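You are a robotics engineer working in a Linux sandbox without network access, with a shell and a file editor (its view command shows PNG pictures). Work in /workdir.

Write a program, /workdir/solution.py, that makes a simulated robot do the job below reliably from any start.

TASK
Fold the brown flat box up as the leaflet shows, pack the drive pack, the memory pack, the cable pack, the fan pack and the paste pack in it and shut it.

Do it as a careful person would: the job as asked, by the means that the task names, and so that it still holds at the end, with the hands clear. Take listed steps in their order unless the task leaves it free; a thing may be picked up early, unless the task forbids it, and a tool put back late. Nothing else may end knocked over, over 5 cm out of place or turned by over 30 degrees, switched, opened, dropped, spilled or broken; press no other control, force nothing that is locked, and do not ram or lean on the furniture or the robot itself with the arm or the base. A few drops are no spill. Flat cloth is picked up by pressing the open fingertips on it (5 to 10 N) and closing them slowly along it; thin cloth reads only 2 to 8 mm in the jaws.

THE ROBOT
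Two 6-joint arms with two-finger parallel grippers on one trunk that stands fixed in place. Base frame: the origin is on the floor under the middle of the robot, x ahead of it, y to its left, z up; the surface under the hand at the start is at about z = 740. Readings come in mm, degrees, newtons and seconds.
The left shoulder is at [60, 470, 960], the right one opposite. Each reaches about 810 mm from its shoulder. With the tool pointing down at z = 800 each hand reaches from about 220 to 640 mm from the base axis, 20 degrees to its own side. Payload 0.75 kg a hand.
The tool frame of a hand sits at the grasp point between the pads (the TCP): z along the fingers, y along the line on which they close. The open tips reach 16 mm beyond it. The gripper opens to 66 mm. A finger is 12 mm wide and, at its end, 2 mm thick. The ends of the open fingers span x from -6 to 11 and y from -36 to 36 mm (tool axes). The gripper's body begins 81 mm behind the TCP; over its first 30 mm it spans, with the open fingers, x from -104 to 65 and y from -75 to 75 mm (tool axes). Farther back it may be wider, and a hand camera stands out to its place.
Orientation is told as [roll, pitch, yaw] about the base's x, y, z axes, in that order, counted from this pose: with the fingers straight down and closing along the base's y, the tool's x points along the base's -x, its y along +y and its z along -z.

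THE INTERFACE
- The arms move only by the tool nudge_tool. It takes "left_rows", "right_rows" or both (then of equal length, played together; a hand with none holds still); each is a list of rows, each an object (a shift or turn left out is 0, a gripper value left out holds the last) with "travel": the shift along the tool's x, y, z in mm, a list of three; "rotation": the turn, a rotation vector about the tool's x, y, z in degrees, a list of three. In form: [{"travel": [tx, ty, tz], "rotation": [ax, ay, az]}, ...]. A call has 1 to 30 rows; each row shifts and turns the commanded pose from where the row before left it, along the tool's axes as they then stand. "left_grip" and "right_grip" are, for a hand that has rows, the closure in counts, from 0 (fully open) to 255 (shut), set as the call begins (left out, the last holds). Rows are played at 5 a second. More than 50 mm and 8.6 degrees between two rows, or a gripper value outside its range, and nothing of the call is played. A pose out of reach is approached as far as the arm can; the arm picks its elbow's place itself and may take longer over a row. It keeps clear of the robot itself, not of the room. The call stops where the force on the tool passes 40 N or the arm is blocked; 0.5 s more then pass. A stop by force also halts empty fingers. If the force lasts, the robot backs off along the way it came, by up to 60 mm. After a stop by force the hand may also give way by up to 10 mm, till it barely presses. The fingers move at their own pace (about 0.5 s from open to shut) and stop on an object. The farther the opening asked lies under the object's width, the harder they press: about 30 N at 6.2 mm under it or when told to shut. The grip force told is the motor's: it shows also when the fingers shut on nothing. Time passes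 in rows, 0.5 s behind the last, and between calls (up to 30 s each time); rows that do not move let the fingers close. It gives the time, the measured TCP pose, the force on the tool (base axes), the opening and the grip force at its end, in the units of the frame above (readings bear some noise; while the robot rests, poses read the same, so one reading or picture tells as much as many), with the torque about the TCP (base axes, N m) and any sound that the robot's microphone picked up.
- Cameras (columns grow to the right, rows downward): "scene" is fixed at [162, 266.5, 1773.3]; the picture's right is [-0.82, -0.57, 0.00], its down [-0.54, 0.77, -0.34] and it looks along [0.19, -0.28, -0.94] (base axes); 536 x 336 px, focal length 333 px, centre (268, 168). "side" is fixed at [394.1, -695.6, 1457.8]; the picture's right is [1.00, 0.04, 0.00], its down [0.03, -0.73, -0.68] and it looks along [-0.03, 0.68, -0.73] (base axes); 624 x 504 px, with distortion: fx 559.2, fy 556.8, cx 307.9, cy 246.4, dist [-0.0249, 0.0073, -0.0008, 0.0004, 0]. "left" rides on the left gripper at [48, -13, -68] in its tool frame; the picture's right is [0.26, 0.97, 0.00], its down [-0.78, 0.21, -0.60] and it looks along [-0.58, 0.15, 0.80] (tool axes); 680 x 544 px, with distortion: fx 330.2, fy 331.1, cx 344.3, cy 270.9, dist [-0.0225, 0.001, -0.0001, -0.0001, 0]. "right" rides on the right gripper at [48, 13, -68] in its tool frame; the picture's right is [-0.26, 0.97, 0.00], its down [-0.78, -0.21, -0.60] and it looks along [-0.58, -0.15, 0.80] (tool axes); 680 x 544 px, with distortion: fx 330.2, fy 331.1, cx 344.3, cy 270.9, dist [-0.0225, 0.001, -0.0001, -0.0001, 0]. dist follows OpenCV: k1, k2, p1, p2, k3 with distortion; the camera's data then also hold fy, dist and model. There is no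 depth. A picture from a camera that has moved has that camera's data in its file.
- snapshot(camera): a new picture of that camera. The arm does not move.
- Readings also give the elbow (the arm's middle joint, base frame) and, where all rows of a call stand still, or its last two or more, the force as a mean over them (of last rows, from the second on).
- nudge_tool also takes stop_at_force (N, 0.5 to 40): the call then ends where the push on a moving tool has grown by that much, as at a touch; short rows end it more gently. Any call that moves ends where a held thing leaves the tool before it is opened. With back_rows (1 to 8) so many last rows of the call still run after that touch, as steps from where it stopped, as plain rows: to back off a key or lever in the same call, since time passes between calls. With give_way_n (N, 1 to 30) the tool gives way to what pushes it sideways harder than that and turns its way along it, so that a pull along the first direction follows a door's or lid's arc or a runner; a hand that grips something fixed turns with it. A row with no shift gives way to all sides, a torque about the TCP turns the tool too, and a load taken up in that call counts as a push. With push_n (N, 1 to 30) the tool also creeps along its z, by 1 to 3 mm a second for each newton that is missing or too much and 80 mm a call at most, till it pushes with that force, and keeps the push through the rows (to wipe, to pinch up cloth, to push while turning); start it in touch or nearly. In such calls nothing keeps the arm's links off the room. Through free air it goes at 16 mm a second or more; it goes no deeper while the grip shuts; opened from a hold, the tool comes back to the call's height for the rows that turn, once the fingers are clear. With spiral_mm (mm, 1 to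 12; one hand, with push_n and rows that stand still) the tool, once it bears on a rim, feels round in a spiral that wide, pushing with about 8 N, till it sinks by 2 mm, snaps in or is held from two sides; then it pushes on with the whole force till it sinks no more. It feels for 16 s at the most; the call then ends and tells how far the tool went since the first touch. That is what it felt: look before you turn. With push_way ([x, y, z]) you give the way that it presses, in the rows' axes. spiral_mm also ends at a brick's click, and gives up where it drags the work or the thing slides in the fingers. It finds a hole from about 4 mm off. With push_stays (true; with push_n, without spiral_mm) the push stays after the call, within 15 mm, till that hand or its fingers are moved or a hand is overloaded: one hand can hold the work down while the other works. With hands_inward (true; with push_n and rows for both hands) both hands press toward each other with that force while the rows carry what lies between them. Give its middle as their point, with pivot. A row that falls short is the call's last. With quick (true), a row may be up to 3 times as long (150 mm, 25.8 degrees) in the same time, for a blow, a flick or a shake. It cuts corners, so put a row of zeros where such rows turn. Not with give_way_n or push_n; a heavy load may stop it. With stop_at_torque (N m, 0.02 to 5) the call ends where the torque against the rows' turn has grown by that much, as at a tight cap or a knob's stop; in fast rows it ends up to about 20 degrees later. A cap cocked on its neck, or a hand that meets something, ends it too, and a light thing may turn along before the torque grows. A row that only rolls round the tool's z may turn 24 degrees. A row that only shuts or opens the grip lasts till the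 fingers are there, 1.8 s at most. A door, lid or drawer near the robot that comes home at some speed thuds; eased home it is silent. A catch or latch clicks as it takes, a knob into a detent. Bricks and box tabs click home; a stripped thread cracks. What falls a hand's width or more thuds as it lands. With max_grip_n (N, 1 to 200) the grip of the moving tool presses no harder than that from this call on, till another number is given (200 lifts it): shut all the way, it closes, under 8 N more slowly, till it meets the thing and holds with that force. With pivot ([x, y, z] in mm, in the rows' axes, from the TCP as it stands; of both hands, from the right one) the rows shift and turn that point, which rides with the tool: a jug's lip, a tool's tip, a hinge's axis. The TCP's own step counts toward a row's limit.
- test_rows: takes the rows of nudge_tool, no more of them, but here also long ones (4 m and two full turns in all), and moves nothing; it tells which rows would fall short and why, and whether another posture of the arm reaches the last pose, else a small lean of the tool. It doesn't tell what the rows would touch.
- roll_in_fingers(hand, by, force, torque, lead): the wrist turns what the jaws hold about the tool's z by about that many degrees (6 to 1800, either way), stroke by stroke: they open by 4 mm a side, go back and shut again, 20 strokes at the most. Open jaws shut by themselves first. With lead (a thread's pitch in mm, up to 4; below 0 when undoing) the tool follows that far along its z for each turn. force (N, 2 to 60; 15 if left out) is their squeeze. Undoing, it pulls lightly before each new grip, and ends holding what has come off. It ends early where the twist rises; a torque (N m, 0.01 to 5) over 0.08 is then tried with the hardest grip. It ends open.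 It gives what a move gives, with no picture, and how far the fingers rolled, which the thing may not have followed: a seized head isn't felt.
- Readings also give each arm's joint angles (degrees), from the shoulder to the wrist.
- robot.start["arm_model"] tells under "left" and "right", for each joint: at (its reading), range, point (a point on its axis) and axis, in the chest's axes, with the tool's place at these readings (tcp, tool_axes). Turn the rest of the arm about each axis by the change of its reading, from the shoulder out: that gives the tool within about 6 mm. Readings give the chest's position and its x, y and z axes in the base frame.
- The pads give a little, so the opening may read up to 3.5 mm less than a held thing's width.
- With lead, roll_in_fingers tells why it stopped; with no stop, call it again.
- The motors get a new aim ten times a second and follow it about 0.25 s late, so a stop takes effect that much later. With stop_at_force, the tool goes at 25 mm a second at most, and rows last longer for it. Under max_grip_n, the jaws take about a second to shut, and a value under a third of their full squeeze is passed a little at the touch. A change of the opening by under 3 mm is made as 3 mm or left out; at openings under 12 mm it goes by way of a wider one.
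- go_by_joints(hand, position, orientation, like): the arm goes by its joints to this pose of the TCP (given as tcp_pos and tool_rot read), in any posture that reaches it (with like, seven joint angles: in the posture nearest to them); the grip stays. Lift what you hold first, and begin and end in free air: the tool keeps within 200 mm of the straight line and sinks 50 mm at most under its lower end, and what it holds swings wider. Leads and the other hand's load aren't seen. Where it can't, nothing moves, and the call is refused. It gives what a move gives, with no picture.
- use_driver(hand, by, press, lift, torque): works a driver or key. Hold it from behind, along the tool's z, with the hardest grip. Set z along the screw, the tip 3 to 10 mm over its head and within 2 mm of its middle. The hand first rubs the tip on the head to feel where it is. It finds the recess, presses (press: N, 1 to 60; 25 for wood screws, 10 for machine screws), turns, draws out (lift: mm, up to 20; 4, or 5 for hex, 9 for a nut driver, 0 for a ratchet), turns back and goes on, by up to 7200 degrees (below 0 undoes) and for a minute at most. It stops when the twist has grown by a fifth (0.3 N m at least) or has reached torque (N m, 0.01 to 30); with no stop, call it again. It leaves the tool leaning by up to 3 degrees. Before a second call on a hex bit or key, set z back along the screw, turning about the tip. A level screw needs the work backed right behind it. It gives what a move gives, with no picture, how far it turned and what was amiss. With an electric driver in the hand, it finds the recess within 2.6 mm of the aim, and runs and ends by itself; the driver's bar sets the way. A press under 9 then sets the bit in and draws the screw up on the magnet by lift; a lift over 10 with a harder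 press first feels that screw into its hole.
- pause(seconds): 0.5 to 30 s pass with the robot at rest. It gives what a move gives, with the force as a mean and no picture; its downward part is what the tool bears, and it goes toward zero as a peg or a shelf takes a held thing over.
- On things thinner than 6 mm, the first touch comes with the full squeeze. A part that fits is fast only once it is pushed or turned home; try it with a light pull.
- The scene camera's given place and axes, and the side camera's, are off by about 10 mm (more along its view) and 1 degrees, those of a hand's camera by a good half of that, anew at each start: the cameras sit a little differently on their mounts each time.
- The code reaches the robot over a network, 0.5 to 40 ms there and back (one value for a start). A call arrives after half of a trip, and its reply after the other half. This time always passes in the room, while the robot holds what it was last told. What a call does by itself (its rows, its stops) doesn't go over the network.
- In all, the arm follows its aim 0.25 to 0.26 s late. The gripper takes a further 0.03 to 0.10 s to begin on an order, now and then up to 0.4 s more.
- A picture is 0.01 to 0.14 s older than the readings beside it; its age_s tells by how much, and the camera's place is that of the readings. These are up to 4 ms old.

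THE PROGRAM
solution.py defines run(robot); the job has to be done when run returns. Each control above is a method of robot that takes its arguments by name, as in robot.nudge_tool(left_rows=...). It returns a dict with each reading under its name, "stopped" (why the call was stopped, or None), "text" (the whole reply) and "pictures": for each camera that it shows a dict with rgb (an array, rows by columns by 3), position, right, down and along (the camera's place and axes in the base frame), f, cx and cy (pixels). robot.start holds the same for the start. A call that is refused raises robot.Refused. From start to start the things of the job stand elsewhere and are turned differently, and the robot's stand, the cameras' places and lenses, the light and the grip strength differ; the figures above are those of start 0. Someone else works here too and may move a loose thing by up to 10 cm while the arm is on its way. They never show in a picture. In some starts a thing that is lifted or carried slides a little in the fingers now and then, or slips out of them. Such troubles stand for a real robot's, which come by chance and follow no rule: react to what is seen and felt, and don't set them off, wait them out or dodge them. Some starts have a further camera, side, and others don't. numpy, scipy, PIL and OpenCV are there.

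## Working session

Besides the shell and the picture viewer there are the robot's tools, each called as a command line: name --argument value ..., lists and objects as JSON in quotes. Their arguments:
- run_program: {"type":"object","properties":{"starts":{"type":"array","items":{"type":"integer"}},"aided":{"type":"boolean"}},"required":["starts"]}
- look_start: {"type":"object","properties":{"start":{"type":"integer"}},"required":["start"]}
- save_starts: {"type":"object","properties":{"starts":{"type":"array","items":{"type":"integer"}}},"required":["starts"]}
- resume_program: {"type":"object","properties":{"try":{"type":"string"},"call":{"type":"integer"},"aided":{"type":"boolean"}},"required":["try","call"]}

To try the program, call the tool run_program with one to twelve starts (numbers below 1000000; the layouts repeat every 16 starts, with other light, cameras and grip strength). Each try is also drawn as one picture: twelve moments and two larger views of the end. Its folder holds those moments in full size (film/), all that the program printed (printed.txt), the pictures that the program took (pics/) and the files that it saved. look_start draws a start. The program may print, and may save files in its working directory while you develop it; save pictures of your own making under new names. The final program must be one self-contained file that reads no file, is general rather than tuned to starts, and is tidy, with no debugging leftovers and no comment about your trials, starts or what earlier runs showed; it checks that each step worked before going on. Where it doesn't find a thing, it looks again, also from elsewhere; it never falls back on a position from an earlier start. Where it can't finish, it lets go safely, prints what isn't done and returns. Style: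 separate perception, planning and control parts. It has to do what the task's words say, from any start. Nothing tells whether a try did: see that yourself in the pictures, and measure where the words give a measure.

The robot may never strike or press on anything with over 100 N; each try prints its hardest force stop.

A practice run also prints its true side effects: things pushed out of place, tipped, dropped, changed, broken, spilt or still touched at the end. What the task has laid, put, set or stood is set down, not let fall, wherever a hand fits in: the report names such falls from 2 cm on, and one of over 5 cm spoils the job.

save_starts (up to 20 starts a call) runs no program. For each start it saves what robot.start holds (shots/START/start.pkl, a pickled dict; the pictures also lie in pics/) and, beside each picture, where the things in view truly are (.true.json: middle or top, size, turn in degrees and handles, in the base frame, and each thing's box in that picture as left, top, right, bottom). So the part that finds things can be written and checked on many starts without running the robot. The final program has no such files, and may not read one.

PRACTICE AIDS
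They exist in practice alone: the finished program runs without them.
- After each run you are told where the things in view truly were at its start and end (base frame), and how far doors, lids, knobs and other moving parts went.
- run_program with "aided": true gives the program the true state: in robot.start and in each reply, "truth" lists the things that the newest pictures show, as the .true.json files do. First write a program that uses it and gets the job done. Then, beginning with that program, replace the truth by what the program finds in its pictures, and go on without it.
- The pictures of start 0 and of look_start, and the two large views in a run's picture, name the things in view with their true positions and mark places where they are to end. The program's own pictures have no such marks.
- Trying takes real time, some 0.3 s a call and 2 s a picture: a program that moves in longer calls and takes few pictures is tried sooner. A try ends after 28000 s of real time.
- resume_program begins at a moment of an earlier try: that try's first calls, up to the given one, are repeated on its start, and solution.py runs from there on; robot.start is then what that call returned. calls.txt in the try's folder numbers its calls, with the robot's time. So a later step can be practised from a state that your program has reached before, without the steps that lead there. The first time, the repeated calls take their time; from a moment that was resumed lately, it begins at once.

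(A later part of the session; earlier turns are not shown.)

```bash
cd /workdir && cat src/c_steps.py
```

```text
# ---- plans for the folding steps; each takes the box where it is or where it might be

TIPPED = 50.0                     # how far the blank is tipped over a pinned panel
# Tipping it by a finger under its edge: its angle, the hand's tilt, the finger's depth and its push.
REGRIP = [(3.5, 9, 13, 2), (4, 9, 13, 5), (13, 12, 14, 5), (24, 20, 18, 4), (36, 27, 24, 2.5), (TIPPED - 2, 30, 26, 2)]
OVERFOLD = {"side": 138.0, "front ear": 146.0, "back ear": 160.0, "wing": 138.0, "flap": 138.0}
FLATTEN = {"wing": 153.0, "flap": 172.0}
LEANS = range(-30, 31, 10)


def offsets(name):
    return [along for along in (0, -28, 28, -55, 55) if abs(along) < HALF_WIDTH[kind(name)]]


def working_hands(plans):
    """The hands that may hold while one of these plans is worked."""
    return sorted({other_hand(plan.hand) for plan in plans})


def plan_tipping(scene, pinned, frame=None):
    """Pin one flat panel, tip the blank up over it by the edge of its twin, then pinch the twin and set it down."""
    space = Space(scene, frame, without=family(twin(pinned)))
    pivot = space.hinge(pinned) @ turn(Z, 180)
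    length = LENGTH[kind(pinned)]
    span = np.linalg.norm((space.hinge(twin(pinned)) - pivot)[:3, 3])
    plans = []
    for hand, along, lean, flip in itertools.product(HANDS, offsets(pinned), range(-20, 21, 10), (1, -1)):
        scoop = Scoop(along, lean, flip)
        poses = [scoop.at(pivot, span + length + 7, 0, above) for above in (75, 0)]
        poses += [scoop.at(pivot, span + length, angle, 0, tilt) for angle, tilt in ((TIPPED - 4, 6), (TIPPED, 30))]
        poses += [scoop.at(pivot @ rigid(X * span), length - 25, 90, above, 0, 0) for above in (0, 70)]
        stiff = abs(np.dot(unit((poses[1][:3, 3] - SHOULDER[hand]) * [1, 1, 0]), pivot[:3, 0]))
        plans.append(Plan(hand, poses, 0.5 * abs(lean) + 0.04 * abs(along) + 15 * stiff, scoop=scoop, span=span))
    plans = space.fitting(plans)
    raised = Space(scene, pivot @ turn(Y, -TIPPED - 4) @ inverse(pivot) @ space.frame, {pinned: TIPPED + 4})
    spots = [(apply(pivot, (-22, along, CARD / 2)), 0.0) for along in offsets(pinned)]
    spots = [(point, 0.1 * abs(apply(inverse(space.frame), point)[1] - (30 if kind(pinned) == "side" else 220)))
             for point, _ in spots]
    return paired(plans, raised.fitting(pressing_plans(working_hands(plans), spots)),
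                  lambda plan, hold: 0.15 * abs(apply(inverse(pivot), hold.point)[1] - plan.scoop.along))


def plan_sweep(scene, name, frame=None):
    """Fold a side, a wing or the flap over with one finger, the other hand pressing beside it."""
    space = Space(scene, frame, without=family(name))
    hinge, length = space.hinge(name), LENGTH[kind(name)]
    plans = []
    for hand, along, lean, flip in itertools.product(HANDS, offsets(name), LEANS, (1, -1)):
        scoop = Scoop(along, lean, flip)
        poses = [scoop.at(hinge, length + beyond, angle, above) for beyond, angle, above in
                 ((6, 0, 75), (6, 0, 0), (0, 45, 0), (-12, 90, 0), (-12, 138, 0), (-4, 50, 50))]
        plans.append(Plan(hand, poses, 0.3 * abs(lean) + 0.04 * abs(along), scoop=scoop))
    plans = space.fitting(plans)
    spots = [(apply(hinge, (-depth, along, CARD / 2)), 0.08 * depth) for depth in (65, 90, 115) for along in range(-60, 61, 30)]
    return paired(plans, Space(scene, frame).fitting(pressing_plans(working_hands(plans), spots)),
                  lambda plan, hold: 0.1 * abs(apply(inverse(hinge), hold.point)[1] - plan.scoop.along))


def plan_ear(scene, name, frame=None):
    """Sweep an ear inward with the shut fingers, the other hand holding its side."""
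    side = PANELS[name][0]
    space = Space(scene, frame, without=[name, side])
    corner, first = np.sign(SLABS[name].mean(0) * [1, 1, 0]), max(space.angles[name] - 15, 0)
    wanted = space.frame[:3, :3] @ unit(corner * [-1, 1, 0]) * 0.27
    plans = []
    for hand, (lean, way), heading in itertools.product(
            HANDS, [(0, 0)] + list(itertools.product((15, 28), range(0, 360, 30))), range(0, 360, 90)):
        top = np.array([sin(lean) * cos(way), sin(lean) * sin(way), cos(lean)])
        if np.dot(top, wanted) >= 0:
            axes = facing(np.zeros(3), -top, heading + heading_of(space.frame) + 45)[:3, :3]
            start, end = against_ear(space, name, first, axes, 8), against_ear(space, name, 76, axes)
            sweep = [against_ear(space, name, angle, axes) for angle in (50, 100, OVERFOLD[kind(name)])]
            plans.append(Plan(hand, [moved(start, Z * 65), start, *sweep, moved(end, Z * 65)],
                              30 * np.linalg.norm(top[:2] - wanted[:2]), 0.0, axes=axes, first=first))
    plans, whole = space.fitting(plans), Space(scene, frame)
    return paired(plans, whole.fitting(pinching_plans(working_hands(plans), whole, [side, 'front'])))


LIFT = 45.0                       # how far the box is lifted for a finger to get under it
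RIDGE = rigid((-3.0, 0.0, 55.0))                  # from the front wall's crease to its top, when it stands
# The inner finger's way: radius and angle about the crease, then about the ridge with the hand's tilt and opening.
FRONT_SWEEP = [(88, 22), (88, 45), (88, 70), (90, 90)]
ROLL = [(37, 118, 40, 25), (38, 150, 40, 50), (38, 180, 32, 50), (37, 208, 15, 39), (36, 225, 2, 31)]


def plan_front(scene, frame=None):
    """Get under the front panels while the other hand lifts the box, raise them and roll them over."""
    space = Space(scene, frame, without=family("front") + ["front ear+", "front ear-"])
    hinge = space.hinge("front")
    plans = []
    for hand, along, lean, flip in itertools.product(HANDS, (0, -25, 25), range(-20, 21, 10), (1, -1)):
        scoop = Scoop(along, lean, flip, -1)
        poses = [scoop.at(hinge, 135, 0, above, 40, 0) for above in (75, 8)] + [scoop.at(hinge, 88, 70, 0, 40, 0)]
        poses += [scoop.at(hinge @ RIDGE, radius, angle, 0, *grip) for radius, angle, *grip in ROLL[1::3]]
        poses += [scoop.at(hinge, 14, 100, above, 0, 12) for above in (0, 70)]
        plans.append(Plan(hand, poses, 0.4 * abs(lean) + 0.05 * abs(along), 20.0, scoop=scoop))
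    plans, whole = space.fitting(plans), Space(scene, frame)
    return paired(plans, whole.fitting(pinching_plans(working_hands(plans), whole, ("side+", "side-"))))


TIPPING = {"wing": (45.0, 22.0), "flap": (16.0, 26.0)}     # the tray's tilt, and the angle at which the panel is pinched
BITE = 27.0                       # how far a panel goes in between the fingers


def tipped(space, name, share=1.0):
    """The box's frame when it is tipped over its far edge, so that a wing or the flap leaves the table."""
    if name == "flap":
        reach = FLAP_V + WALL_V + CARD / 2
    else:
        reach = WING_U + max(SIDE_U + CARD / 2, WING_U + LENGTH["wing"] * cos(space.angles[twin(name)]))
    hinge = space.hinge(name)
    return turn(hinge[:3, 1], -share * TIPPING[kind(name)][0], apply(hinge, (-reach, 0, -CARD / 2))) @ space.frame


def pinching_panel(space, name, scoop, angle, share=0.0):
    """The pose that has a wing or the flap in its fingers, folded by this angle, with the box tipped by that share."""
    hinge = tipped(space, name, share) @ inverse(space.frame) @ space.hinge(name)
    return scoop.at(hinge, LENGTH[kind(name)] - BITE, angle, 0, 90 - angle, 0)


def on_edge(space, name, scoop, angle, above=0.0):
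    """The pose in which the shut fingers, leaning over the lid, lie on the edge of a wing or the flap."""
    underside = Scoop(scoop.along, scoop.lean, scoop.flip, -1)
    return underside.at(space.hinge(name), LENGTH[kind(name)], angle, above, -42, 14) @ rigid(Z * 12)


def front_holds(scene, frame, plans, later=lambda pinch: []):
    """The pinches on the front wall that go with these plans, and from which the hand can also take some later poses."""
    whole, bare = Space(scene, frame), Space(scene, without=list(PANELS))
    holds = whole.fitting(pinching_plans(working_hands(plans), whole, ["front"]))
    for hold in holds:
        poses = later(hold.poses[0])
        hold.room = min(hold.room, ROOMY, *(bare.room(hold.hand, pose, 20.0) for pose in poses))
        hold.poses += poses
    return [hold for hold in holds if hold.room > 0]


def plan_lid_panel(scene, name, frame=None):
    """Pinch a wing or the flap while the other hand tips the tray, set its crease down and fold it over."""
    space, plans = Space(scene, frame, {"back": 0, "lid": 0}, without=[name]), []
    for hand, along, lean, flip in itertools.product(HANDS, offsets(name), LEANS, (1, -1)):
        scoop = Scoop(along, lean, flip)
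        pinch = pinching_panel(space, name, scoop, TIPPING[kind(name)][1], 1.0)
        poses = [backed(pinch, 65), pinch] + [pinching_panel(space, name, scoop, angle) for angle in (90, OVERFOLD[kind(name)])]
        poses += [on_edge(space, name, scoop, angle, above) for angle, above in ((80, 30), (FLATTEN[kind(name)], 0))]
        plans.append(Plan(hand, poses, 0.3 * abs(lean) + 0.04 * abs(along), 20.0, scoop=scoop,
                          start_opening=WIDEST))
    plans, tipping = space.fitting(plans), tipped(space, name) @ inverse(space.frame)
    return paired(plans, front_holds(scene, frame, plans, lambda pinch: [tipping @ pinch]))


# The way of the fingertips on the lid's outer face: the back wall's angle, the lid's, and how far from its crease.
RAISING = [(16, 4, 135), (35, 8, 125), (55, 9, 115), (75, 9, 110), (88, 12, 105)]
CLOSING = [(60, 9, 96), (78, 10, 94), (90, 14, 92), (90, 30, 90), (90, 44, 88), (90, 54, 86)]
AJAR = (90, 64, 85)
STRADDLE = 45.0                   # the opening that takes the lid's front corner
LID_CREASE = np.array([0.0, WALL_V, 55.0])


def on_ridge(pinch, frame):
    """From a pinch on the front wall, the pose that stands on its top and leans out of the lid's way."""
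    tip = apply(pinch, TIP)
    return moved(turn(frame[:3, 0], 38, tip) @ pinch, Z * (TABLE + 58 - tip[2]))


def lid_panels(frame, back, lid, flap=0.0):
    return fold(frame, {**dict.fromkeys(CREASES, 0.0), "back": back, "lid": lid, "flap": flap})


def on_lid(frame, axes, back, lid, radius, along=0.0):
    """The pose with the fingertips on the lid's outer face, and the way in which they push it."""
    panel = lid_panels(frame, back, lid)["lid"]
    reach = ((STICK[:4] - TIP) @ axes.T @ panel[:3, 2]).max()
    return rigid(apply(panel, (along, LID_V + radius, -reach)) - axes @ TIP, axes), panel[:3, 2]


def under_lid(frame, axes, beyond):
    """The pose with the fingertips low over the table, so far beyond the end of the flat lid."""
    return rigid(apply(frame, (0, FLAP_V + beyond, 24)) - axes @ TIP, axes)


def on_flap(lid, flap, radius=25.0):
    """A point on the flap's outer face, in the box's frame."""
    return apply(lid_panels(np.eye(4), 90, lid, flap)["flap"], (0, FLAP_V + radius, 0))


def astride_lid(frame, scoop, lid, point):
    """The pose with one fingertip at this point before the flap and the other on the lid."""
    below = np.dot(LID_CREASE - point, (0, cos(lid), sin(lid))) + CARD / 2
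    tilt = math.degrees(math.asin(below / STRADDLE)) - (90 - lid)
    axes = rotation(X * tilt) @ aligned(rotation(Y * scoop.lean) @ -Z, -Y * scoop.flip)
    return frame @ rigid(point + X * scoop.along + Z * 4.5 * abs(sin(scoop.lean)) - axes @ scoop.contact(STRADDLE), axes)


def behind_box(frame, axes, along):
    """The pose with the shut fingertips on the table and the fingers against the back wall."""
    corners = (STICK - TIP) @ axes.T @ frame[:3, :3]
    height = -corners[:, 2].min()
    reach = -corners[corners[:, 2] + height < 58, 1].min()
    return rigid(apply(frame, (along, WALL_V + reach, height)) - axes @ TIP, axes)


def plan_tuck(scene, frame, plan):
    """How the holding hand takes the lid over from the pushing hand, which then backs the box."""
    pusher, hand = on_lid(frame, plan.axes, *AJAR)[0], plan.hold.hand
    space, tucks = Space(scene, frame, without=list(PANELS)), []
    for along, lean, flip in itertools.product((0, -25, 25, -45, 45), LEANS, (1, -1)):
        scoop = Scoop(along, lean, flip)
        poses = [astride_lid(frame, scoop, lid, on_flap(lid, flap)) for lid, flap in ((66, 55), (79, 110))]
        poses += [astride_lid(frame, scoop, 91, np.array([0, -WALL_V, 64]))]
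        tucks.append(Plan(hand, [plan.hold.poses[-1], *poses], 0.2 * abs(lean) + 0.05 * abs(along), STRADDLE, scoop=scoop))
    tuck = space.best(tucks, balls(plan.hand, pusher, solve(plan.hand, pusher), 0.0)[FINGERS:])
    if tuck is None:
        return None
    stops = []
    for tilt, lean in itertools.product((4, 12), LEANS):
        upright = frame[:3, :3] @ rotation(Y * lean) @ (0, -sin(tilt), -cos(tilt))
        stop = behind_box(frame, aligned(upright, plan.axes[:, 1]), tuck.scoop.along)
        stops.append(Plan(plan.hand, [pusher, moved(stop, Z * 70), stop], 0.2 * abs(lean) + 0.3 * tilt, 0.0))
    tuck.stop = space.best(stops, tuck.balls[len(tuck.balls) // 4:])
    return tuck.stop and tuck


def plan_lid(scene, frame=None):
    """One hand raises and pushes the lid while the other tips and holds the tray."""
    space = Space(scene, frame, without=family("back"))
    frame, plans = space.frame, []
    for hand, tilt, swing, roll in itertools.product(HANDS, (36, 46), range(-45, 46, 15), (0, 90, 180, 270)):
        axes = frame[:3, :3] @ rotation(Z * swing) @ aligned((0, -sin(tilt), -cos(tilt)), X) @ rotation(Z * roll)
        start = under_lid(frame, axes, 50)
        poses = [moved(start, Z * 70), start] + [on_lid(frame, axes, *step)[0] for step in (RAISING[2], CLOSING[2], AJAR)]
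        plans.append(Plan(hand, poses, 0.15 * abs(swing) + 0.3 * (46 - tilt), 0.0, axes=axes))
    plans = space.fitting(plans)
    for plan in plans:
        plan.poses = plan.poses[:4]
    holds = front_holds(scene, frame, plans, lambda pinch: [on_ridge(pinch, frame), backed(on_ridge(pinch, frame), 50)])
    for _ in range(4):
        plan = paired(plans, holds)
        if plan is None:
            return None
        plan.tuck = plan_tuck(scene, frame, plan)
        if plan.tuck is not None:
            return plan
        plans.remove(plan)
    return None


def box_way(start, end):
    """The moves that take the box from one place to another, bit by bit."""
    change = np.array([end[0] - start[0], end[1] - start[1], wrap(end[2] - start[2])])
    parts = 2 + int(abs(change[2]) // 15)
    return [box_frame(*(start + change * part / parts)) @ inverse(box_frame(*start)) for part in range(parts + 1)]


def plan_carry(scene, place):
    """Take the box by a standing wall and draw it to this place."""
    space, plans = Space(scene), []
    for plan in space.fitting(pinching_plans(HANDS, space, ("side+", "side-", "front"))):
        way = [move @ plan.poses[0] for move in box_way(scene.place, place)]
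        plans.append(Plan(plan.hand, [*way, moved(way[-1], Z * 70)], plan.penalty + ROOMY - plan.room, PINCH, hold=plan))
    return Space(scene, without=list(PANELS)).best(plans)


def plan_slide(scene, place):
    """Press on the floor and draw the box to this place. The fingers grip the card only while nearly upright."""
    space, start = Space(scene), scene.place
    change = np.array([place[0] - start[0], place[1] - start[1], wrap(place[2] - start[2])])
    frames = box_way(start, place)
    plans = []
    for hand, u, v, lean, heading in itertools.product(HANDS, (0, -35, 35), (0, -30, 30), (0, 12, 20), range(0, 360, 45)):
        point = apply(space.frame, (u, v, CARD + 4.5 * sin(lean)))
        back = rotation(Z * -change[2] / 2) @ unit((SHOULDER[hand] - point) * [1, 1, 0])
        level = np.array([cos(heading), sin(heading), 0])
        if lean == 0 or abs(np.dot(level, back)) > 0.7:
            pose = facing(point, -Z * cos(lean) - level * np.sign(np.dot(level, back)) * sin(lean), heading)
            poses = [moved(pose, Z * 75), *(frame @ pose for frame in frames), moved(frames[-1] @ pose, Z * 75)]
            plans.append(Plan(hand, poses, 0.4 * lean + 0.04 * math.hypot(u, v)))
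    fitting = [plan for plan in plans if space.fits(Plan(plan.hand, plan.poses[:2]))]
    return Space(scene, without=list(PANELS)).best(fitting)
```

```bash
cd /workdir && cat src/d_move.py src/e_job.py
```

```text
# ============================================================ control

SAG = np.array([0.0, 0.95, 0.45, 0.0, 0.0, 0.0])
STICTION = np.array([0.12, 0.68, 0.38, 0.15, 0.2, 0.2])
NO_FORCE = np.zeros(3)


def divided(start, stations):
    """These stations {hand: pose}, with more between those that are too far apart for one row."""
    result = []
    for end in stations:
        gaps = [apart(start[hand], end[hand]) for hand in end]
        parts = max(1, *(math.ceil(max(distance / 49, angle / 8.5)) for distance, angle in gaps))
        result += [{hand: between(start[hand], end[hand], (i + 1) / parts) for hand in end} for i in range(parts)]
        start = end
    return result


def steps(poses):
    """The rows that lead from the first of these poses through the others."""
    changes = [inverse(before) @ after for before, after in zip(poses, poses[1:])]
    return [{"travel": change[:3, 3].tolist(), "rotation": rotation_vector(change[:3, :3]).tolist()} for change in changes]


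class Arm:
    """One arm's command: where it should truly be, and what it is told so as to get there."""

    def __init__(self, hand, scene):
        self.hand, self.scene = hand, scene
        self.aim = None                   # the pose that the robot was last told
        self.goal = None                  # where the tool is meant to be
        self.force = NO_FORCE             # what it is meant to exert there
        self.contact = TIP
        self.way = np.zeros(6)            # which way each joint last turned, -1 to 1
        self.lag = np.array([SAG + STICTION, SAG - STICTION])
        self.reading = self.joints = None

    def read(self, reply):
        self.reading = read_pose(reply, self.hand)
        joints = solve(self.hand, self.reading)
        self.joints = np.delete(np.array(reply[self.hand + "_joint angles"], float), 2)
        if joints is not None and np.abs(joints - self.joints).max() < 1:
            self.joints = joints

    @property
    def true_joints(self):
        return self.joints + self.scene.joint_errors(self.hand)

    @property
    def pose(self):
        return forward(self.hand, self.true_joints)[0]

    @property
    def balls(self):
        return balls(self.hand, self.pose, self.true_joints)

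    def rest_here(self):
        self.goal, self.force = self.pose, NO_FORCE

    def joints_for(self, pose):
        joints = solve(self.hand, pose)
        if joints is None:
            raise Failed(f"the {self.hand} hand can't reach far enough")
        return joints

    def aim_for(self, joints, change, force):
        """The pose to command so that the joints, turning by `change`, get here and exert this force."""
        self.way = np.clip(self.way + change / 0.12, -1, 1)
        lag = self.lag[0] + (self.lag[1] - self.lag[0]) * (self.way + 1) / 2
        give = joint_load(self.hand, joints, force, self.contact) / JOINT_STIFFNESS
        told = joints - self.scene.joint_errors(self.hand) - lag + give
        return forward(self.hand, np.clip(told, JOINT_RANGE[0] - 2, JOINT_RANGE[1] + 2))[0]

    def learn_lag(self):
        """After a move through free air, note how far each joint stayed behind its command."""
        told = solve(self.hand, self.aim)
        for side, chosen in enumerate((self.way < -0.99, self.way > 0.99)):
            if told is not None:
                usual = SAG + (1 - 2 * side) * STICTION
                learnt = np.clip(self.lag[side] + 0.7 * (self.joints - told - self.lag[side]), usual - 0.7, usual + 0.7)
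                self.lag[side, chosen] = learnt[chosen]


class Arms:
    """Moves the two arms in true coordinates, and takes pictures."""

    def __init__(self, robot, scene):
        self.robot, self.scene = robot, scene
        self.arm = {hand: Arm(hand, scene) for hand in HANDS}
        self.reply = None
        self.heard = ""
        self.take(robot.start)

    def __getitem__(self, hand):
        return self.arm[hand]

    def take(self, reply):
        self.reply = {key: value for key, value in reply.items() if key != "pictures"}
        self.heard += " ".join(line for line in reply.get("text", "").split("\n") if "sound" in line or "hear" in line)
        for arm in self.arm.values():
            arm.read(reply)

    def wait(self, seconds):
        self.take(self.robot.pause(seconds=seconds))

    def opening(self, hand):
        return self.reply[hand + "_grip_width"]

    def picture(self, camera):
        return Picture(camera, self.robot.snapshot(camera=camera)["pictures"][camera])

    def swing(self, hand, pose):
        """Go there by the joints; this also makes the robot's command known exactly."""
        arm = self[hand]
        joints = arm.joints_for(pose)
        aim = arm.aim_for(joints, joints - arm.true_joints, NO_FORCE)
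        angles = Rotation.from_matrix(aim[:3, :3] @ TOOL_AT_ZERO).as_euler("xyz", degrees=True)
        self.take(self.robot.go_by_joints(hand=hand, position=aim[:3, 3].tolist(), orientation=angles.tolist(),
                                          like=np.insert(joints, 2, 0.0).tolist()))
        arm.aim, arm.goal, arm.force = aim, pose, NO_FORCE

    def play(self, aims, openings=None, **options):
        """Command these poses, one a row. A stop ends the step, unless it was only for something leaving the fingers."""
        aims = {**{hand: [self[hand].aim] for hand in openings or ()}, **aims}
        grips = {hand + "_grip": round(255 * (1 - width / WIDEST)) for hand, width in (openings or {}).items()}
        stations = [{hand: poses[min(i, len(poses) - 1)] for hand, poses in aims.items()}
                    for i in range(max(len(poses) for poses in aims.values()))]
        while stations:
            stations = divided({hand: self[hand].aim for hand in stations[0]}, stations)
            batch, before = stations[:30], {hand: self[hand].aim for hand in HANDS}
            rows = {hand + "_rows": steps([before[hand]] + [station[hand] for station in batch]) for hand in batch[0]}
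            self.take(self.robot.nudge_tool(**rows, **grips, **options))
            stopped = self.reply["stopped"]
            for hand in HANDS:
                self[hand].aim = self[hand].reading if stopped else batch[-1].get(hand, before[hand])
            if stopped and "left the tool" in self.reply["text"]:
                row = re.search(r"in row (\d+)", self.reply["text"])
                stations = [{**before, **station} for station in stations[min(int(row[1]) if row else 30, len(batch)) - 1:]]
            elif stopped or "as far as the arm can" in self.reply["text"]:
                raise Failed(f"the arms were stopped ({stopped or 'out of reach'})")
            else:
                stations = stations[30:]

    def move(self, paths, step=25.0, forces=None, free=False, **options):
        """Lead the tools along straight lines through these poses, while their forces go over to `forces`."""
        paths = {hand: [self[hand].goal, *(path if isinstance(path, list) else [path])] for hand, path in paths.items()}
        legs = max(len(path) for path in paths.values()) - 1
        paths = {hand: path + path[-1:] * (legs + 1 - len(path)) for hand, path in paths.items()}
        counts = [max(1, *(math.ceil(max(distance / step, angle / min(7.5, 0.6 * step)))
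                           for distance, angle in (apart(*path[leg:leg + 2]) for path in paths.values())))
                  for leg in range(legs)]
        aims = {}
        for hand, path in paths.items():
            arm = self[hand]
            poses = [between(*path[leg:leg + 2], (i + 1) / count) for leg, count in enumerate(counts) for i in range(count)]
            wanted = np.asarray((forces or {}).get(hand, arm.force), float)
            if wanted.ndim == 1:
                poses += poses[-1:] * (len(poses) == 1 and not np.array_equal(wanted, arm.force))
                pushes = [(arm.force + wanted) / 2] + [wanted] * (len(poses) - 1)
            else:
                wanted = np.vstack([arm.force, wanted])
                pushes = [wanted[leg] + (wanted[leg + 1] - wanted[leg]) * (i + 1) / count
                          for leg, count in enumerate(counts) for i in range(count)]
            joints = [arm.true_joints if free else arm.joints_for(arm.goal)] + [arm.joints_for(pose) for pose in poses]
            aims[hand] = [arm.aim_for(after, after - before, push) for before, after, push in zip(joints, joints[1:], pushes)]
            arm.goal, arm.force = path[-1], pushes[-1]
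        self.play(aims, **options)
        for hand in paths if free else ():
            self[hand].learn_lag()

    def press(self, hand, pose, newtons):
        """Set the tool down on something at about this pose, and lean on it from the height at which it comes to rest."""
        arm = self[hand]
        self.move({hand: pose}, 3.0, {hand: -Z * 6})
        arm.goal = moved(pose, Z * np.clip(apply(arm.pose, TIP)[2] - apply(pose, TIP)[2], -4, 8))
        self.move({hand: arm.goal}, forces={hand: -Z * newtons})

    def settle(self, *hands, within=0.8):
        """Trim the commands until these free hands stand at their goals."""
        for _ in range(3):
            misses = {hand: apart(self[hand].pose @ rigid(TIP), self[hand].goal @ rigid(TIP)) for hand in hands}
            off = [hand for hand, (distance, angle) in misses.items() if distance > within or angle > 0.6 * within]
            if not off:
                return
            self.move({hand: self[hand].goal for hand in off}, free=True)

    def travel(self, targets, **options):
        """Go through free air to these poses, by a way that is clear."""
        starts = {hand: self[hand].goal for hand in HANDS}
        for stage in Space(self.scene).route(starts, targets, {hand: self.opening(hand) for hand in HANDS}):
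            paths = {hand: joint_path(hand, self[hand].goal, pose, 4) for hand, pose in stage.items()
                     if max(apart(self[hand].goal, pose)) > 1}
            if paths:
                self.move(paths, 42.0, {hand: NO_FORCE for hand in paths}, free=True, **options)

    def grip(self, hand, opening, squeeze=200, rows=1):
        """Open or shut one hand where it stands."""
        self.play({hand: [self[hand].aim] * rows}, {hand: opening}, max_grip_n=squeeze)
        return self.opening(hand)


# ============================================================ the job

HOLDING = 21.0                    # N with which one hand holds the box down
DRAWING = 9.0                     # N with which it presses to draw the box along
PINNING = 18.0                    # N with which it pins a flat panel
EDGE_PUSH = 7.0                   # N on the edge of a flat panel, so that the fingertip takes it along
SETTING = 5.0                     # s for which a crease is held over, to take its set


class Job:
    def __init__(self, robot):
        self.scene = Scene(robot.start)
        self.arms = Arms(robot, self.scene)

    def calibrate(self):
        """Find the blank, and learn the arms' and cameras' errors by looking at it from several poses."""
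        scene, arms = self.scene, self.arms
        for hand in HANDS:
            arms.swing(hand, parked(hand))
        overview = arms.picture("scene")
        if not scene.search_blank(overview):
            raise Failed("the flat box was not found")
        scene.fit(overview)
        middle = apply(scene.frame, (0, 70, 0)) * [0.5, 0.5, 1] + [205, 0, 0]
        views = [((-70, -210, 190), (0.15, 0.2), 50), ((-50, -130, 120), (0.1, 0.6), -10),
                 ((40, -150, 110), (0.5, 0.5), -70), ((60, -220, 160), (0.0, 0.1), 120),
                 ((20, -140, 130), (0.3, 0.35), 175), ((0, -200, 170), (0.45, 0.1), 85)]
        pictures = {hand: [] for hand in HANDS}
        for offset, lean, heading in views:
            poses = {hand: facing(middle + np.multiply(offset, [1, sign, 1]), (lean[0], lean[1] * sign, -1), heading * sign)
                     for hand, sign in MIRROR.items()}
            poses = {hand: pose for hand, pose in poses.items() if Space(scene).room(hand, pose) > 0}
            if poses:
                arms.travel(poses)
            for hand in poses:
                pictures[hand].append(arms.picture(hand))
        for hand in HANDS:
            scene.assume(scene.CAMERA[hand], *measure_mount(hand, pictures[hand], scene.mount[hand]))
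            scene.learn_tones(pictures[hand])
        for pair in itertools.zip_longest(*pictures.values()):
            for picture in filter(None, pair):
                scene.fit(picture)
        for hand in HANDS:
            arms[hand].rest_here()
```

```bash
cd /workdir && cat src/f_fold.py
```

```text
    # ---- working with one hand while the other holds the box down

    def look_at_box(self, *cameras):
        """Refresh the box's place from these cameras."""
        self.scene.expect_place()
        pictures = [self.arms.picture(camera) for camera in cameras]
        for picture in pictures:
            self.scene.fit(picture)
        return pictures

    def take_hold(self, hold, press=HOLDING):
        """From above its place, press a hand on the box, or take a wall between its fingers and press that down."""
        arms, hand = self.arms, hold.hand
        spot = self.scene.frame @ inverse(hold.frame) @ hold.poses[0]
        arms[hand].contact = TIP
        if hold.wall is None:
            arms.move({hand: moved(spot, Z * 6)}, free=True)
            arms.settle(hand, within=2.0)
            arms.move({hand: spot}, 4.0, {hand: -Z * press})
        else:
            arms.move({hand: [moved(spot, Z * 50), spot]}, 15.0, free=True)
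            arms.settle(hand, within=2.0)
            arms.grip(hand, 0, rows=2)
            log('pinch', arms.opening(hand), arms.reply[hand + '_gripper_force'])  # DEV
            if press:
                arms.move({hand: spot}, 4.0, {hand: -Z * press})

    def take_up(self, plan, press=HOLDING):
        """Bring both hands over their places, look, and take hold of the box."""
        hold = plan.hold
        log(plan.hand, 'room', plan.room, 'pen', plan.penalty, 'hold', hold.wall, hold.room, hold.penalty)  # DEV
        hold.frame = self.scene.frame
        self.arms.travel({plan.hand: plan.poses[0], hold.hand: hold.poses[1]},
                         openings={plan.hand: getattr(plan, 'start_opening', plan.opening), hold.hand: hold.opening})
        self.look_at_box(*HANDS)
        self.take_hold(hold, press)
        self.look_at_box(plan.hand)
        B('held'); T('held')  # DEV

    def work(self, plan, steps, step=6.0, **options):
        """Lead the working hand through these (pose, force)."""
        poses, forces = zip(*steps)
        self.arms.move({plan.hand: list(poses)}, step, {plan.hand: forces}, **options)

    def lift_off(self, hand, opening=None):
        self.arms.move({hand: moved(self.arms[hand].goal, Z * 1)}, forces={hand: NO_FORCE})
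        if opening is not None:
            self.arms.grip(hand, opening)
        self.arms.move({hand: moved(self.arms[hand].goal, Z * 72)})

    def let_go(self, plan, last):
        """Lift the working hand to this pose, and the holding hand off the box."""
        self.work(plan, [(last, NO_FORCE)], 20.0)
        self.lift_off(plan.hold.hand, plan.hold.wall and PINCH)

    def carry_box(self, place):
        """Draw the box over the table to this place, by a standing wall."""
        scene, arms = self.scene, self.arms
        plan = plan_carry(scene, place)
        hand, plan.hold.frame = plan.hand, scene.frame
        log('carry', hand, plan.hold.wall, scene.place, '->', np.array(place), plan.room, plan.penalty)  # DEV
        arms.travel({hand: plan.hold.poses[1], other_hand(hand): parked(other_hand(hand))}, openings={hand: PINCH})
        self.look_at_box(hand)
        self.take_hold(plan.hold, 0)
        start = arms[hand].goal
        way = [move @ start for move in box_way(scene.place, place)]
        arms.move({hand: [moved(pose, Z * 4) for pose in way] + way[-1:]}, 12.0, free=True)
        arms.settle(hand, within=3.0)
        frame = arms[hand].pose @ inverse(start) @ scene.frame
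        self.lift_off(hand, PINCH)
        scene.expect_place((*frame[:2, 3], heading_of(frame)))
        B('felt')  # DEV
        self.look_at_box("scene", hand)
        B('seen'); T('carried')  # DEV

    def slide_box(self, place):
        """Draw the box over the table toward this place, with the fingertips pressed on its floor."""
        scene, arms = self.scene, self.arms
        plan = plan_slide(scene, place)
        hand = plan.hand
        log('slide', hand, scene.place, '->', np.array(place), plan.room)  # DEV
        arms.travel({hand: plan.poses[0], other_hand(hand): parked(other_hand(hand))}, openings={hand: WIDEST})
        arms[hand].contact = TIP
        arms.move({hand: moved(plan.poses[1], Z * 6)}, free=True)
        arms.move({hand: plan.poses[1]}, 4.0, {hand: -Z * DRAWING})
        start = arms[hand].pose
        way = plan.poses[-2][:3, 3] - plan.poses[1][:3, 3]
        drag = 0.6 * DRAWING * way / max(np.linalg.norm(way), 25.0) - Z * DRAWING
        arms.move({hand: plan.poses[2:-1]}, 8.0, {hand: drag})
        end = arms[hand].pose
        arms[hand].goal = moved(arms[hand].goal, (end - arms[hand].goal)[:3, 3] * [1, 1, 0])
        self.lift_off(hand)
        frame = end @ inverse(start) @ scene.frame
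        scene.expect_place((*frame[:2, 3], heading_of(frame)))
        B('felt')  # DEV
        scene.expect_place(None, 15.0, 6.0)
        for camera in ("scene", hand):
            scene.fit(arms.picture(camera))
        B('seen'); T('slid')  # DEV

    # ---- folding

    def tip(self, plan, pinned):
        """Give a pair of flat panels their first bend."""
        scene, arms = self.scene, self.arms
        self.take_up(plan, PINNING)
        hand, scoop, length = plan.hand, plan.scoop, LENGTH[kind(pinned)]
        pivot, reach = Space(scene).hinge(pinned) @ turn(Z, 180), plan.span + length
        arms[hand].contact = scoop.contact()
        arms.move({hand: scoop.at(pivot, reach + 8, 0, 8)}, free=True)
        arms.settle(hand, within=1.5)
        self.work(plan, [(scoop.at(pivot, reach + 7, 0), -Z * 4)], 4.0)
        self.work(plan, [(scoop.at(pivot, reach - 1, 0), hinge_force(pivot, 0, push) - Z * 4) for push in (2, EDGE_PUSH)], 2.0)
        N('pushed', plan, pivot)  # DEV
        for angles in ((8, 16, 24, 32, 39, 46), (39, 32, 24, 16)):
            self.work(plan, [(scoop.at(pivot, reach - 1, angle), hinge_force(pivot, angle, EDGE_PUSH, 1.5))
                             for angle in angles], 12.0)
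            N('tipped', plan, pivot)  # DEV
        self.work(plan, [(scoop.at(pivot, reach + beyond, angle, above, 9), NO_FORCE)
                         for beyond, angle, above in ((-1, 15, 0), (14, 12, 0), (12, 0, 2))], 12.0)
        N('out', plan, pivot)  # DEV
        self.work(plan, [(scoop.at(pivot, reach, angle, 0, tilt) @ rigid(Z * depth), hinge_force(pivot, -tilt, push))
                         for angle, tilt, depth, push in REGRIP], 10.0)
        arms.wait(2.0)
        N('again', plan, pivot)  # DEV
        self.pinch_fold(plan, scoop.at(pivot, reach - 25, TIPPED - 4, 0, 30, 0), pivot @ rigid(X * plan.span), length)
        scene.expect_angle(pinned, 23, 8)
        scene.expect_angle(twin(pinned), 48, 8)

    def pinch_fold(self, plan, pinch, hinge, length):
        """Shut the fingers on a raised panel, take the other hand away, and stand the panel upright on its crease."""
        arms, hand = self.arms, plan.hand
        arms[hand].contact = TIP
        self.work(plan, [(pinch, NO_FORCE)], 9.0, openings={hand: 0})
        arms.grip(hand, 0)
        N('pinched', plan, hinge)  # DEV
        self.lift_off(plan.hold.hand, plan.hold.wall and PINCH)
        self.work(plan, [(plan.scoop.at(hinge, length - 25, 90, above, tilt, 0), -Z * press)
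                         for above, tilt, press in ((14, 12, 0), (0, 0, 5))], 10.0)
        arms.wait(1.5)
        N('down', plan, hinge)  # DEV
        self.work(plan, [(plan.scoop.at(hinge, length - 22, 72, 0, 12, 0), NO_FORCE)], 8.0)
        arms.grip(hand, PINCH)
        arms.move({hand: moved(backed(arms[hand].goal, 35), Z * 40)})

    def fold_lid_panel(self, plan, name):
        """Tip the tray by its front wall, pinch a wing or the flap in the air, set it down and fold it over."""
        scene, arms = self.scene, self.arms
        self.take_up(plan, 0)
        hand, holder, first = plan.hand, plan.hold.hand, TIPPING[kind(name)][1]
        space = Space(scene, angles={"back": 0, "lid": 0})
        grasp = inverse(space.frame) @ arms[holder].goal
        arms[hand].contact = TIP
        arms.move({holder: [tipped(space, name, share) @ grasp for share in (0.25, 0.5, 0.75, 1.0)]}, 15.0, free=True)
        pinch = pinching_panel(space, name, plan.scoop, first, 1.0)
        N('tipped', plan, space.hinge(name)); arms.picture(hand)  # DEV
        arms.move({hand: pinch}, 15.0, free=True)
        N('round', plan, space.hinge(name)); arms.picture(hand)  # DEV
        arms.grip(hand, 0, rows=2)
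        N('pinched', plan, space.hinge(name)); arms.picture(hand)  # DEV
        shares = (0.75, 0.5, 0.25, 0.0)
        arms.move({holder: [tipped(space, name, share) @ grasp for share in shares],
                   hand: [pinching_panel(space, name, plan.scoop, 90 + share * (first - 90), share) for share in shares]}, 15.0)
        N('down', plan, space.hinge(name))  # DEV
        self.work(plan, [(pinching_panel(space, name, plan.scoop, angle), -Z * 4)
                         for angle in (105, 120, 132, OVERFOLD[kind(name)])], 10.0)
        arms.wait(SETTING)
        N('over', plan, space.hinge(name))  # DEV
        self.work(plan, [(pinching_panel(space, name, plan.scoop, angle), NO_FORCE) for angle in (120, 100)], 15.0)
        arms.grip(hand, 30)
        arms.move({hand: backed(arms[hand].goal, 50)})
        self.flatten(plan, name, space)

    def flatten(self, plan, name, space):
        """Press a standing wing or the flap over by its edge; the steep push keeps the box from sliding."""
        arms, hand, hinge = self.arms, plan.hand, space.hinge(name)
        arms.move({hand: [on_edge(space, name, plan.scoop, 80, above) for above in (30, 5)]}, free=True, openings={hand: 0})
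        self.work(plan, [(on_edge(space, name, plan.scoop, 82), -Z * 14)] * 2, 5.0)
        N('on edge', plan, hinge)  # DEV
        for a in [(angle, hinge[:3, :3] @ (-inward, 0, -down)) for angle, inward, down in
                         ((95, 6, 17), (112, 5, 13), (130, 3, 10), (FLATTEN[kind(name)], 1, 9))]:
            self.work(plan, [(on_edge(space, name, plan.scoop, a[0]), a[1])], 5.0)
            N('flat', plan, hinge)  # DEV
        arms.wait(SETTING)
        self.work(plan, [(on_edge(space, name, plan.scoop, angle, above), NO_FORCE) for angle, above in ((135, 4), (105, 10))], 12.0)
        self.let_go(plan, on_edge(space, name, plan.scoop, 90, 50))
        self.scene.expect_angle(name, 95, 6)

    def sweep(self, plan, name):
        """Fold a panel over whose edge is off the table."""
        scene, arms = self.scene, self.arms
        self.take_up(plan)
        hinge, length = Space(scene).hinge(name), LENGTH[kind(name)]
        scoop, end = plan.scoop, OVERFOLD[kind(name)]
        arms[plan.hand].contact = scoop.contact()
        start = max(scene.angles[name] - 25, 0)
        arms.move({plan.hand: [scoop.at(hinge, length + 10, start, 40), scoop.at(hinge, length + 10, start, 4)]}, free=True)
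        self.work(plan, [(scoop.at(hinge, length + 2, start), -Z * 2)]
                  + [(scoop.at(hinge, length - inset, angle), hinge_force(hinge, angle, push, 2 + angle / 32))
                     for inset, angle, push in ((6, 25, 3), (12, 55, 0), (12, 85, 0), (12, 112, 0), (12, end, 0))
                     if angle > start])
        arms.wait(SETTING)
        N('over', plan, hinge)  # DEV
        self.work(plan, [(scoop.at(hinge, length + beyond, angle), NO_FORCE) for beyond, angle in ((-12, 100), (-4, 50))], 10.0)
        self.let_go(plan, scoop.at(hinge, length - 4, 50, 50))
        scene.expect_angle(name, 82, 6)

    def fold_ear(self, plan, name):
        scene = self.scene
        self.take_up(plan, 8.0)
        space = Space(scene, angles={PANELS[name][0]: 88})
        hinge = hinge_frame(space.panels[PANELS[name][0]], name)
        self.arms[plan.hand].contact = TIP
        start = against_ear(space, name, plan.first, plan.axes, 8)
        self.arms.move({plan.hand: [moved(start, Z * 65), start]}, free=True)
        self.work(plan, [(against_ear(space, name, angle, plan.axes), hinge_force(hinge, angle, 0, angle / 90))
                         for angle in np.linspace(plan.first, OVERFOLD[kind(name)], 8)], 8.0)
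        self.arms.wait(SETTING)
        N('ear', plan, hinge)  # DEV
        self.work(plan, [(against_ear(space, name, angle, plan.axes), NO_FORCE) for angle in (125, 100, 76)], 12.0)
        self.let_go(plan, moved(against_ear(space, name, 76, plan.axes), Z * 65))
        scene.expect_angle(name, 90, 6)

    def fold_front(self, plan):
        scene, arms = self.scene, self.arms
        self.take_up(plan, 0)
        hand, holder, scoop = plan.hand, plan.hold.hand, plan.scoop
        hinge, down = hinge_frame(scene.frame, "front"), arms[holder].goal
        arms[hand].contact = scoop.contact(0)
        arms.move({holder: moved(down, Z * LIFT), hand: scoop.at(hinge, 135, 0, 8, 40, 0)}, 15.0, openings={hand: 0})
        N('lifted', plan, hinge); arms.picture(hand)  # DEV
        arms.move({hand: scoop.at(hinge, 94, 0, 8, 40, 0)}, 10.0)
        N('under', plan, hinge)  # DEV
        arms.move({holder: down, hand: scoop.at(hinge, *FRONT_SWEEP[0], 0, 40, 0)}, 5.0,
                  {hand: hinge_force(hinge, 60, 0, 3)})
        arms.move({holder: down}, forces={holder: -Z * 15})
        N('down', plan, hinge)  # DEV
        for radius, angle in FRONT_SWEEP[1:]:
            self.work(plan, [(scoop.at(hinge, radius, angle, 0, 40, 0), hinge_force(hinge, angle, 0, 3))], 8.0)
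            N('up', plan, hinge)  # DEV
        for radius, angle, tilt, opening in ROLL:
            arms[hand].contact = scoop.contact(opening)
            self.work(plan, [(scoop.at(hinge @ RIDGE, radius, angle, 0, tilt, opening),
                              hinge_force(hinge, min(angle, 180), 0, 6))], 5.0, openings={hand: opening})
            N('roll', plan, hinge @ RIDGE)  # DEV
        arms[hand].contact = TIP
        CK('astride')  # DEV
        self.lock_front(plan, hinge)

    def lock_front(self, plan, hinge):
        """Squeeze the rolled wall together, and push its inner half down till the tabs click."""
        scene, arms, hand = self.scene, self.arms, plan.hand

        def astride(inward, height):
            return plan.scoop.at(hinge @ rigid(X * -inward), height, 90, 0, 0, 0)

        arms.heard = ""
        self.work(plan, [(astride(9, 4), -Z * 9)], 4.0, openings={hand: 28})
        N('low', plan, hinge)  # DEV
        self.work(plan, [(astride(5, 9), NO_FORCE)], 4.0, openings={hand: 0})
        if arms.grip(hand, 0, rows=2) > 11:
            self.work(plan, [(astride(5, 11), Z * 8)], 4.0)
        N('shut', plan, hinge)  # DEV
        shut = arms[hand].pose
        self.work(plan, [(shut, NO_FORCE)], max_grip_n=8)
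        self.work(plan, [(moved(shut, Z * -2), -Z * 20)] * 6)
        N('dragged', plan, hinge)  # DEV
        self.work(plan, [(arms[hand].pose, NO_FORCE)], openings={hand: 26})
        top = moved(shut, Z * (TABLE + 55 - apply(shut, TIP)[2]))
        self.work(plan, [(moved(top, Z * 14), NO_FORCE)], 20.0, max_grip_n=200)
        N('over', plan, hinge)  # DEV
        if arms.heard.count("click") < 2:
            arms.grip(hand, 0)
            self.work(plan, [(top, -Z * 12)] + [(top, -Z * 24)] * 4, 8.0)
            N('pressed', plan, hinge)  # DEV
        self.let_go(plan, moved(top, Z * 30))
        for name in family("front") + ["side+", "side-", "front ear+", "front ear-"]:
            scene.expect_angle(name, 90, 1.5)

    def shut_lid(self, plan):
        scene, arms = self.scene, self.arms
        self.take_up(plan, 0)
        hand, holder, space = plan.hand, plan.hold.hand, Space(scene)
        frame, down = space.frame, arms[holder].goal

        def pushing(steps, force):
            return [(pose, force * way) for pose, way in (on_lid(frame, plan.axes, *step) for step in steps)]

        arms[hand].contact = TIP
        arms.move({holder: tipped(space, "flap", 0.7) @ inverse(frame) @ down, hand: under_lid(frame, plan.axes, 50)}, 12.0)
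        T('tipped')  # DEV
        arms.move({hand: under_lid(frame, plan.axes, -24)}, 12.0)
        T('under')  # DEV
        arms.move({holder: down, hand: on_lid(frame, plan.axes, *RAISING[0])[0]}, 8.0)
        T('down')  # DEV
        self.work(plan, pushing(RAISING[1:], 3), 15.0)
        arms.wait(2.0)
        T('raised')  # DEV
        self.work(plan, pushing([(70, 8, 100), (44, 6, 98)], 0), 15.0)
        T('relaxed')  # DEV
        ridge = on_ridge(arms[holder].pose, frame)
        arms.grip(holder, 24)
        arms.move({holder: [moved(down, Z * 45), moved(ridge, Z * 14)]}, 15.0, free=True)
        arms.grip(holder, 0)
        arms.move({holder: moved(ridge, Z * 5)}, free=True)
        arms.settle(holder, within=1.5)
        arms.press(holder, ridge, 14)
        T('ridge'); S(holder); arms.picture(holder); CK('raised')  # DEV
        self.work(plan, pushing(CLOSING, 4), 10.0)
        T('close'); S(hand); arms.picture(holder)  # DEV
        arms.move({holder: moved(ridge, Z * 1)}, forces={holder: NO_FORCE})
        arms.move({holder: backed(moved(ridge, Z * 8), 50)})
        self.work(plan, pushing([AJAR], 4), 8.0)
        T('ajar'); S(hand); CK('ajar')  # DEV
        self.tuck_flap(plan, frame)

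    def tuck_flap(self, plan, frame):
        arms, hand, tuck = self.arms, plan.hand, plan.tuck
        tucker, stop = arms[tuck.hand], tuck.stop.poses[-1]

        def astride(lid, point, back=0.0, down=0.0):
            return astride_lid(frame, tuck.scoop, lid, np.asarray(point, float)), frame[:3, :3] @ (0, back, -down)

        first = astride(66, on_flap(66, 45))[0]
        tucker.contact = c = tuck.scoop.contact(STRADDLE)
        clear = moved(tucker.goal, Z * 65)
        arms.move({tuck.hand: [clear, *joint_path(tuck.hand, clear, moved(first, Z * 30), 4), moved(first, Z * 8)]},
                  free=True, openings={tuck.hand: STRADDLE})
        arms.settle(tuck.hand, within=1.5)
        self.work(tuck, [astride(66, on_flap(66, 45), 0, 1)], 4.0)
        T('astride'); S(tuck.hand, c)  # DEV
        behind = moved(stop, frame[:3, 1] * 12)
        arms.move({hand: [backed(arms[hand].goal, 30), moved(behind, Z * 70), moved(behind, Z * 7)]},
                  forces={hand: NO_FORCE}, free=True)
        arms.move({hand: moved(stop, Z * 7)}, 6.0, free=True)
        arms.settle(hand, within=1.5)
        T('behind'); S(hand)  # DEV
        arms.press(hand, stop, 14)
        T('stop'); S(hand); arms.picture(tuck.hand); CK('stop')  # DEV
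        frame = moved(frame, frame[:3, 1] * (np.dot(apply(arms[hand].pose, TIP) - apply(stop, TIP), frame[:3, 1]) - 4))
        self.work(tuck, [astride(66, on_flap(66, flap), back, 2) for flap, back in ((70, 0), (85, 1.5))], 4.0)
        T('bent'); S(tuck.hand, c)  # DEV
        extra = 0.0
        for lid, flap in ((67, 98), (68, 106), (70, 108), (72, 108), (75, 108), (79, 108)):
            pose, force = astride(lid, on_flap(lid, flap), 1.5, 3)
            self.work(tuck, [(moved(pose, frame[:3, 1] * extra), force)], 4.0)
            extra = np.clip(extra + 0.7 * np.dot(apply(pose, c) - apply(tucker.pose, c), frame[:3, 1]), -4, 14)
            T('tuck'); S(tuck.hand, c); log('extra', extra)  # DEV
        arms.picture(tuck.hand)  # DEV
        for s in [astride(83, (0, -WALL_V, 65), 0, 3), astride(91, (0, -WALL_V, 65), 0, 6), astride(91, (0, -WALL_V, 65), 0, 15)]:
            self.work(tuck, [s], 5.0)
            T('tuck'); S(tuck.hand, c)  # DEV
        arms.picture(tuck.hand); CK('tucked')  # DEV
        self.lift_off(tuck.hand)
        T('off')  # DEV
        self.lift_off(tuck.hand)  # DEV
        arms.move({hand: moved(stop, Z * 1)}, forces={hand: NO_FORCE})
        arms.move({hand: [moved(behind, Z * 8), moved(behind, Z * 90)]})
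        T('free')  # DEV
```

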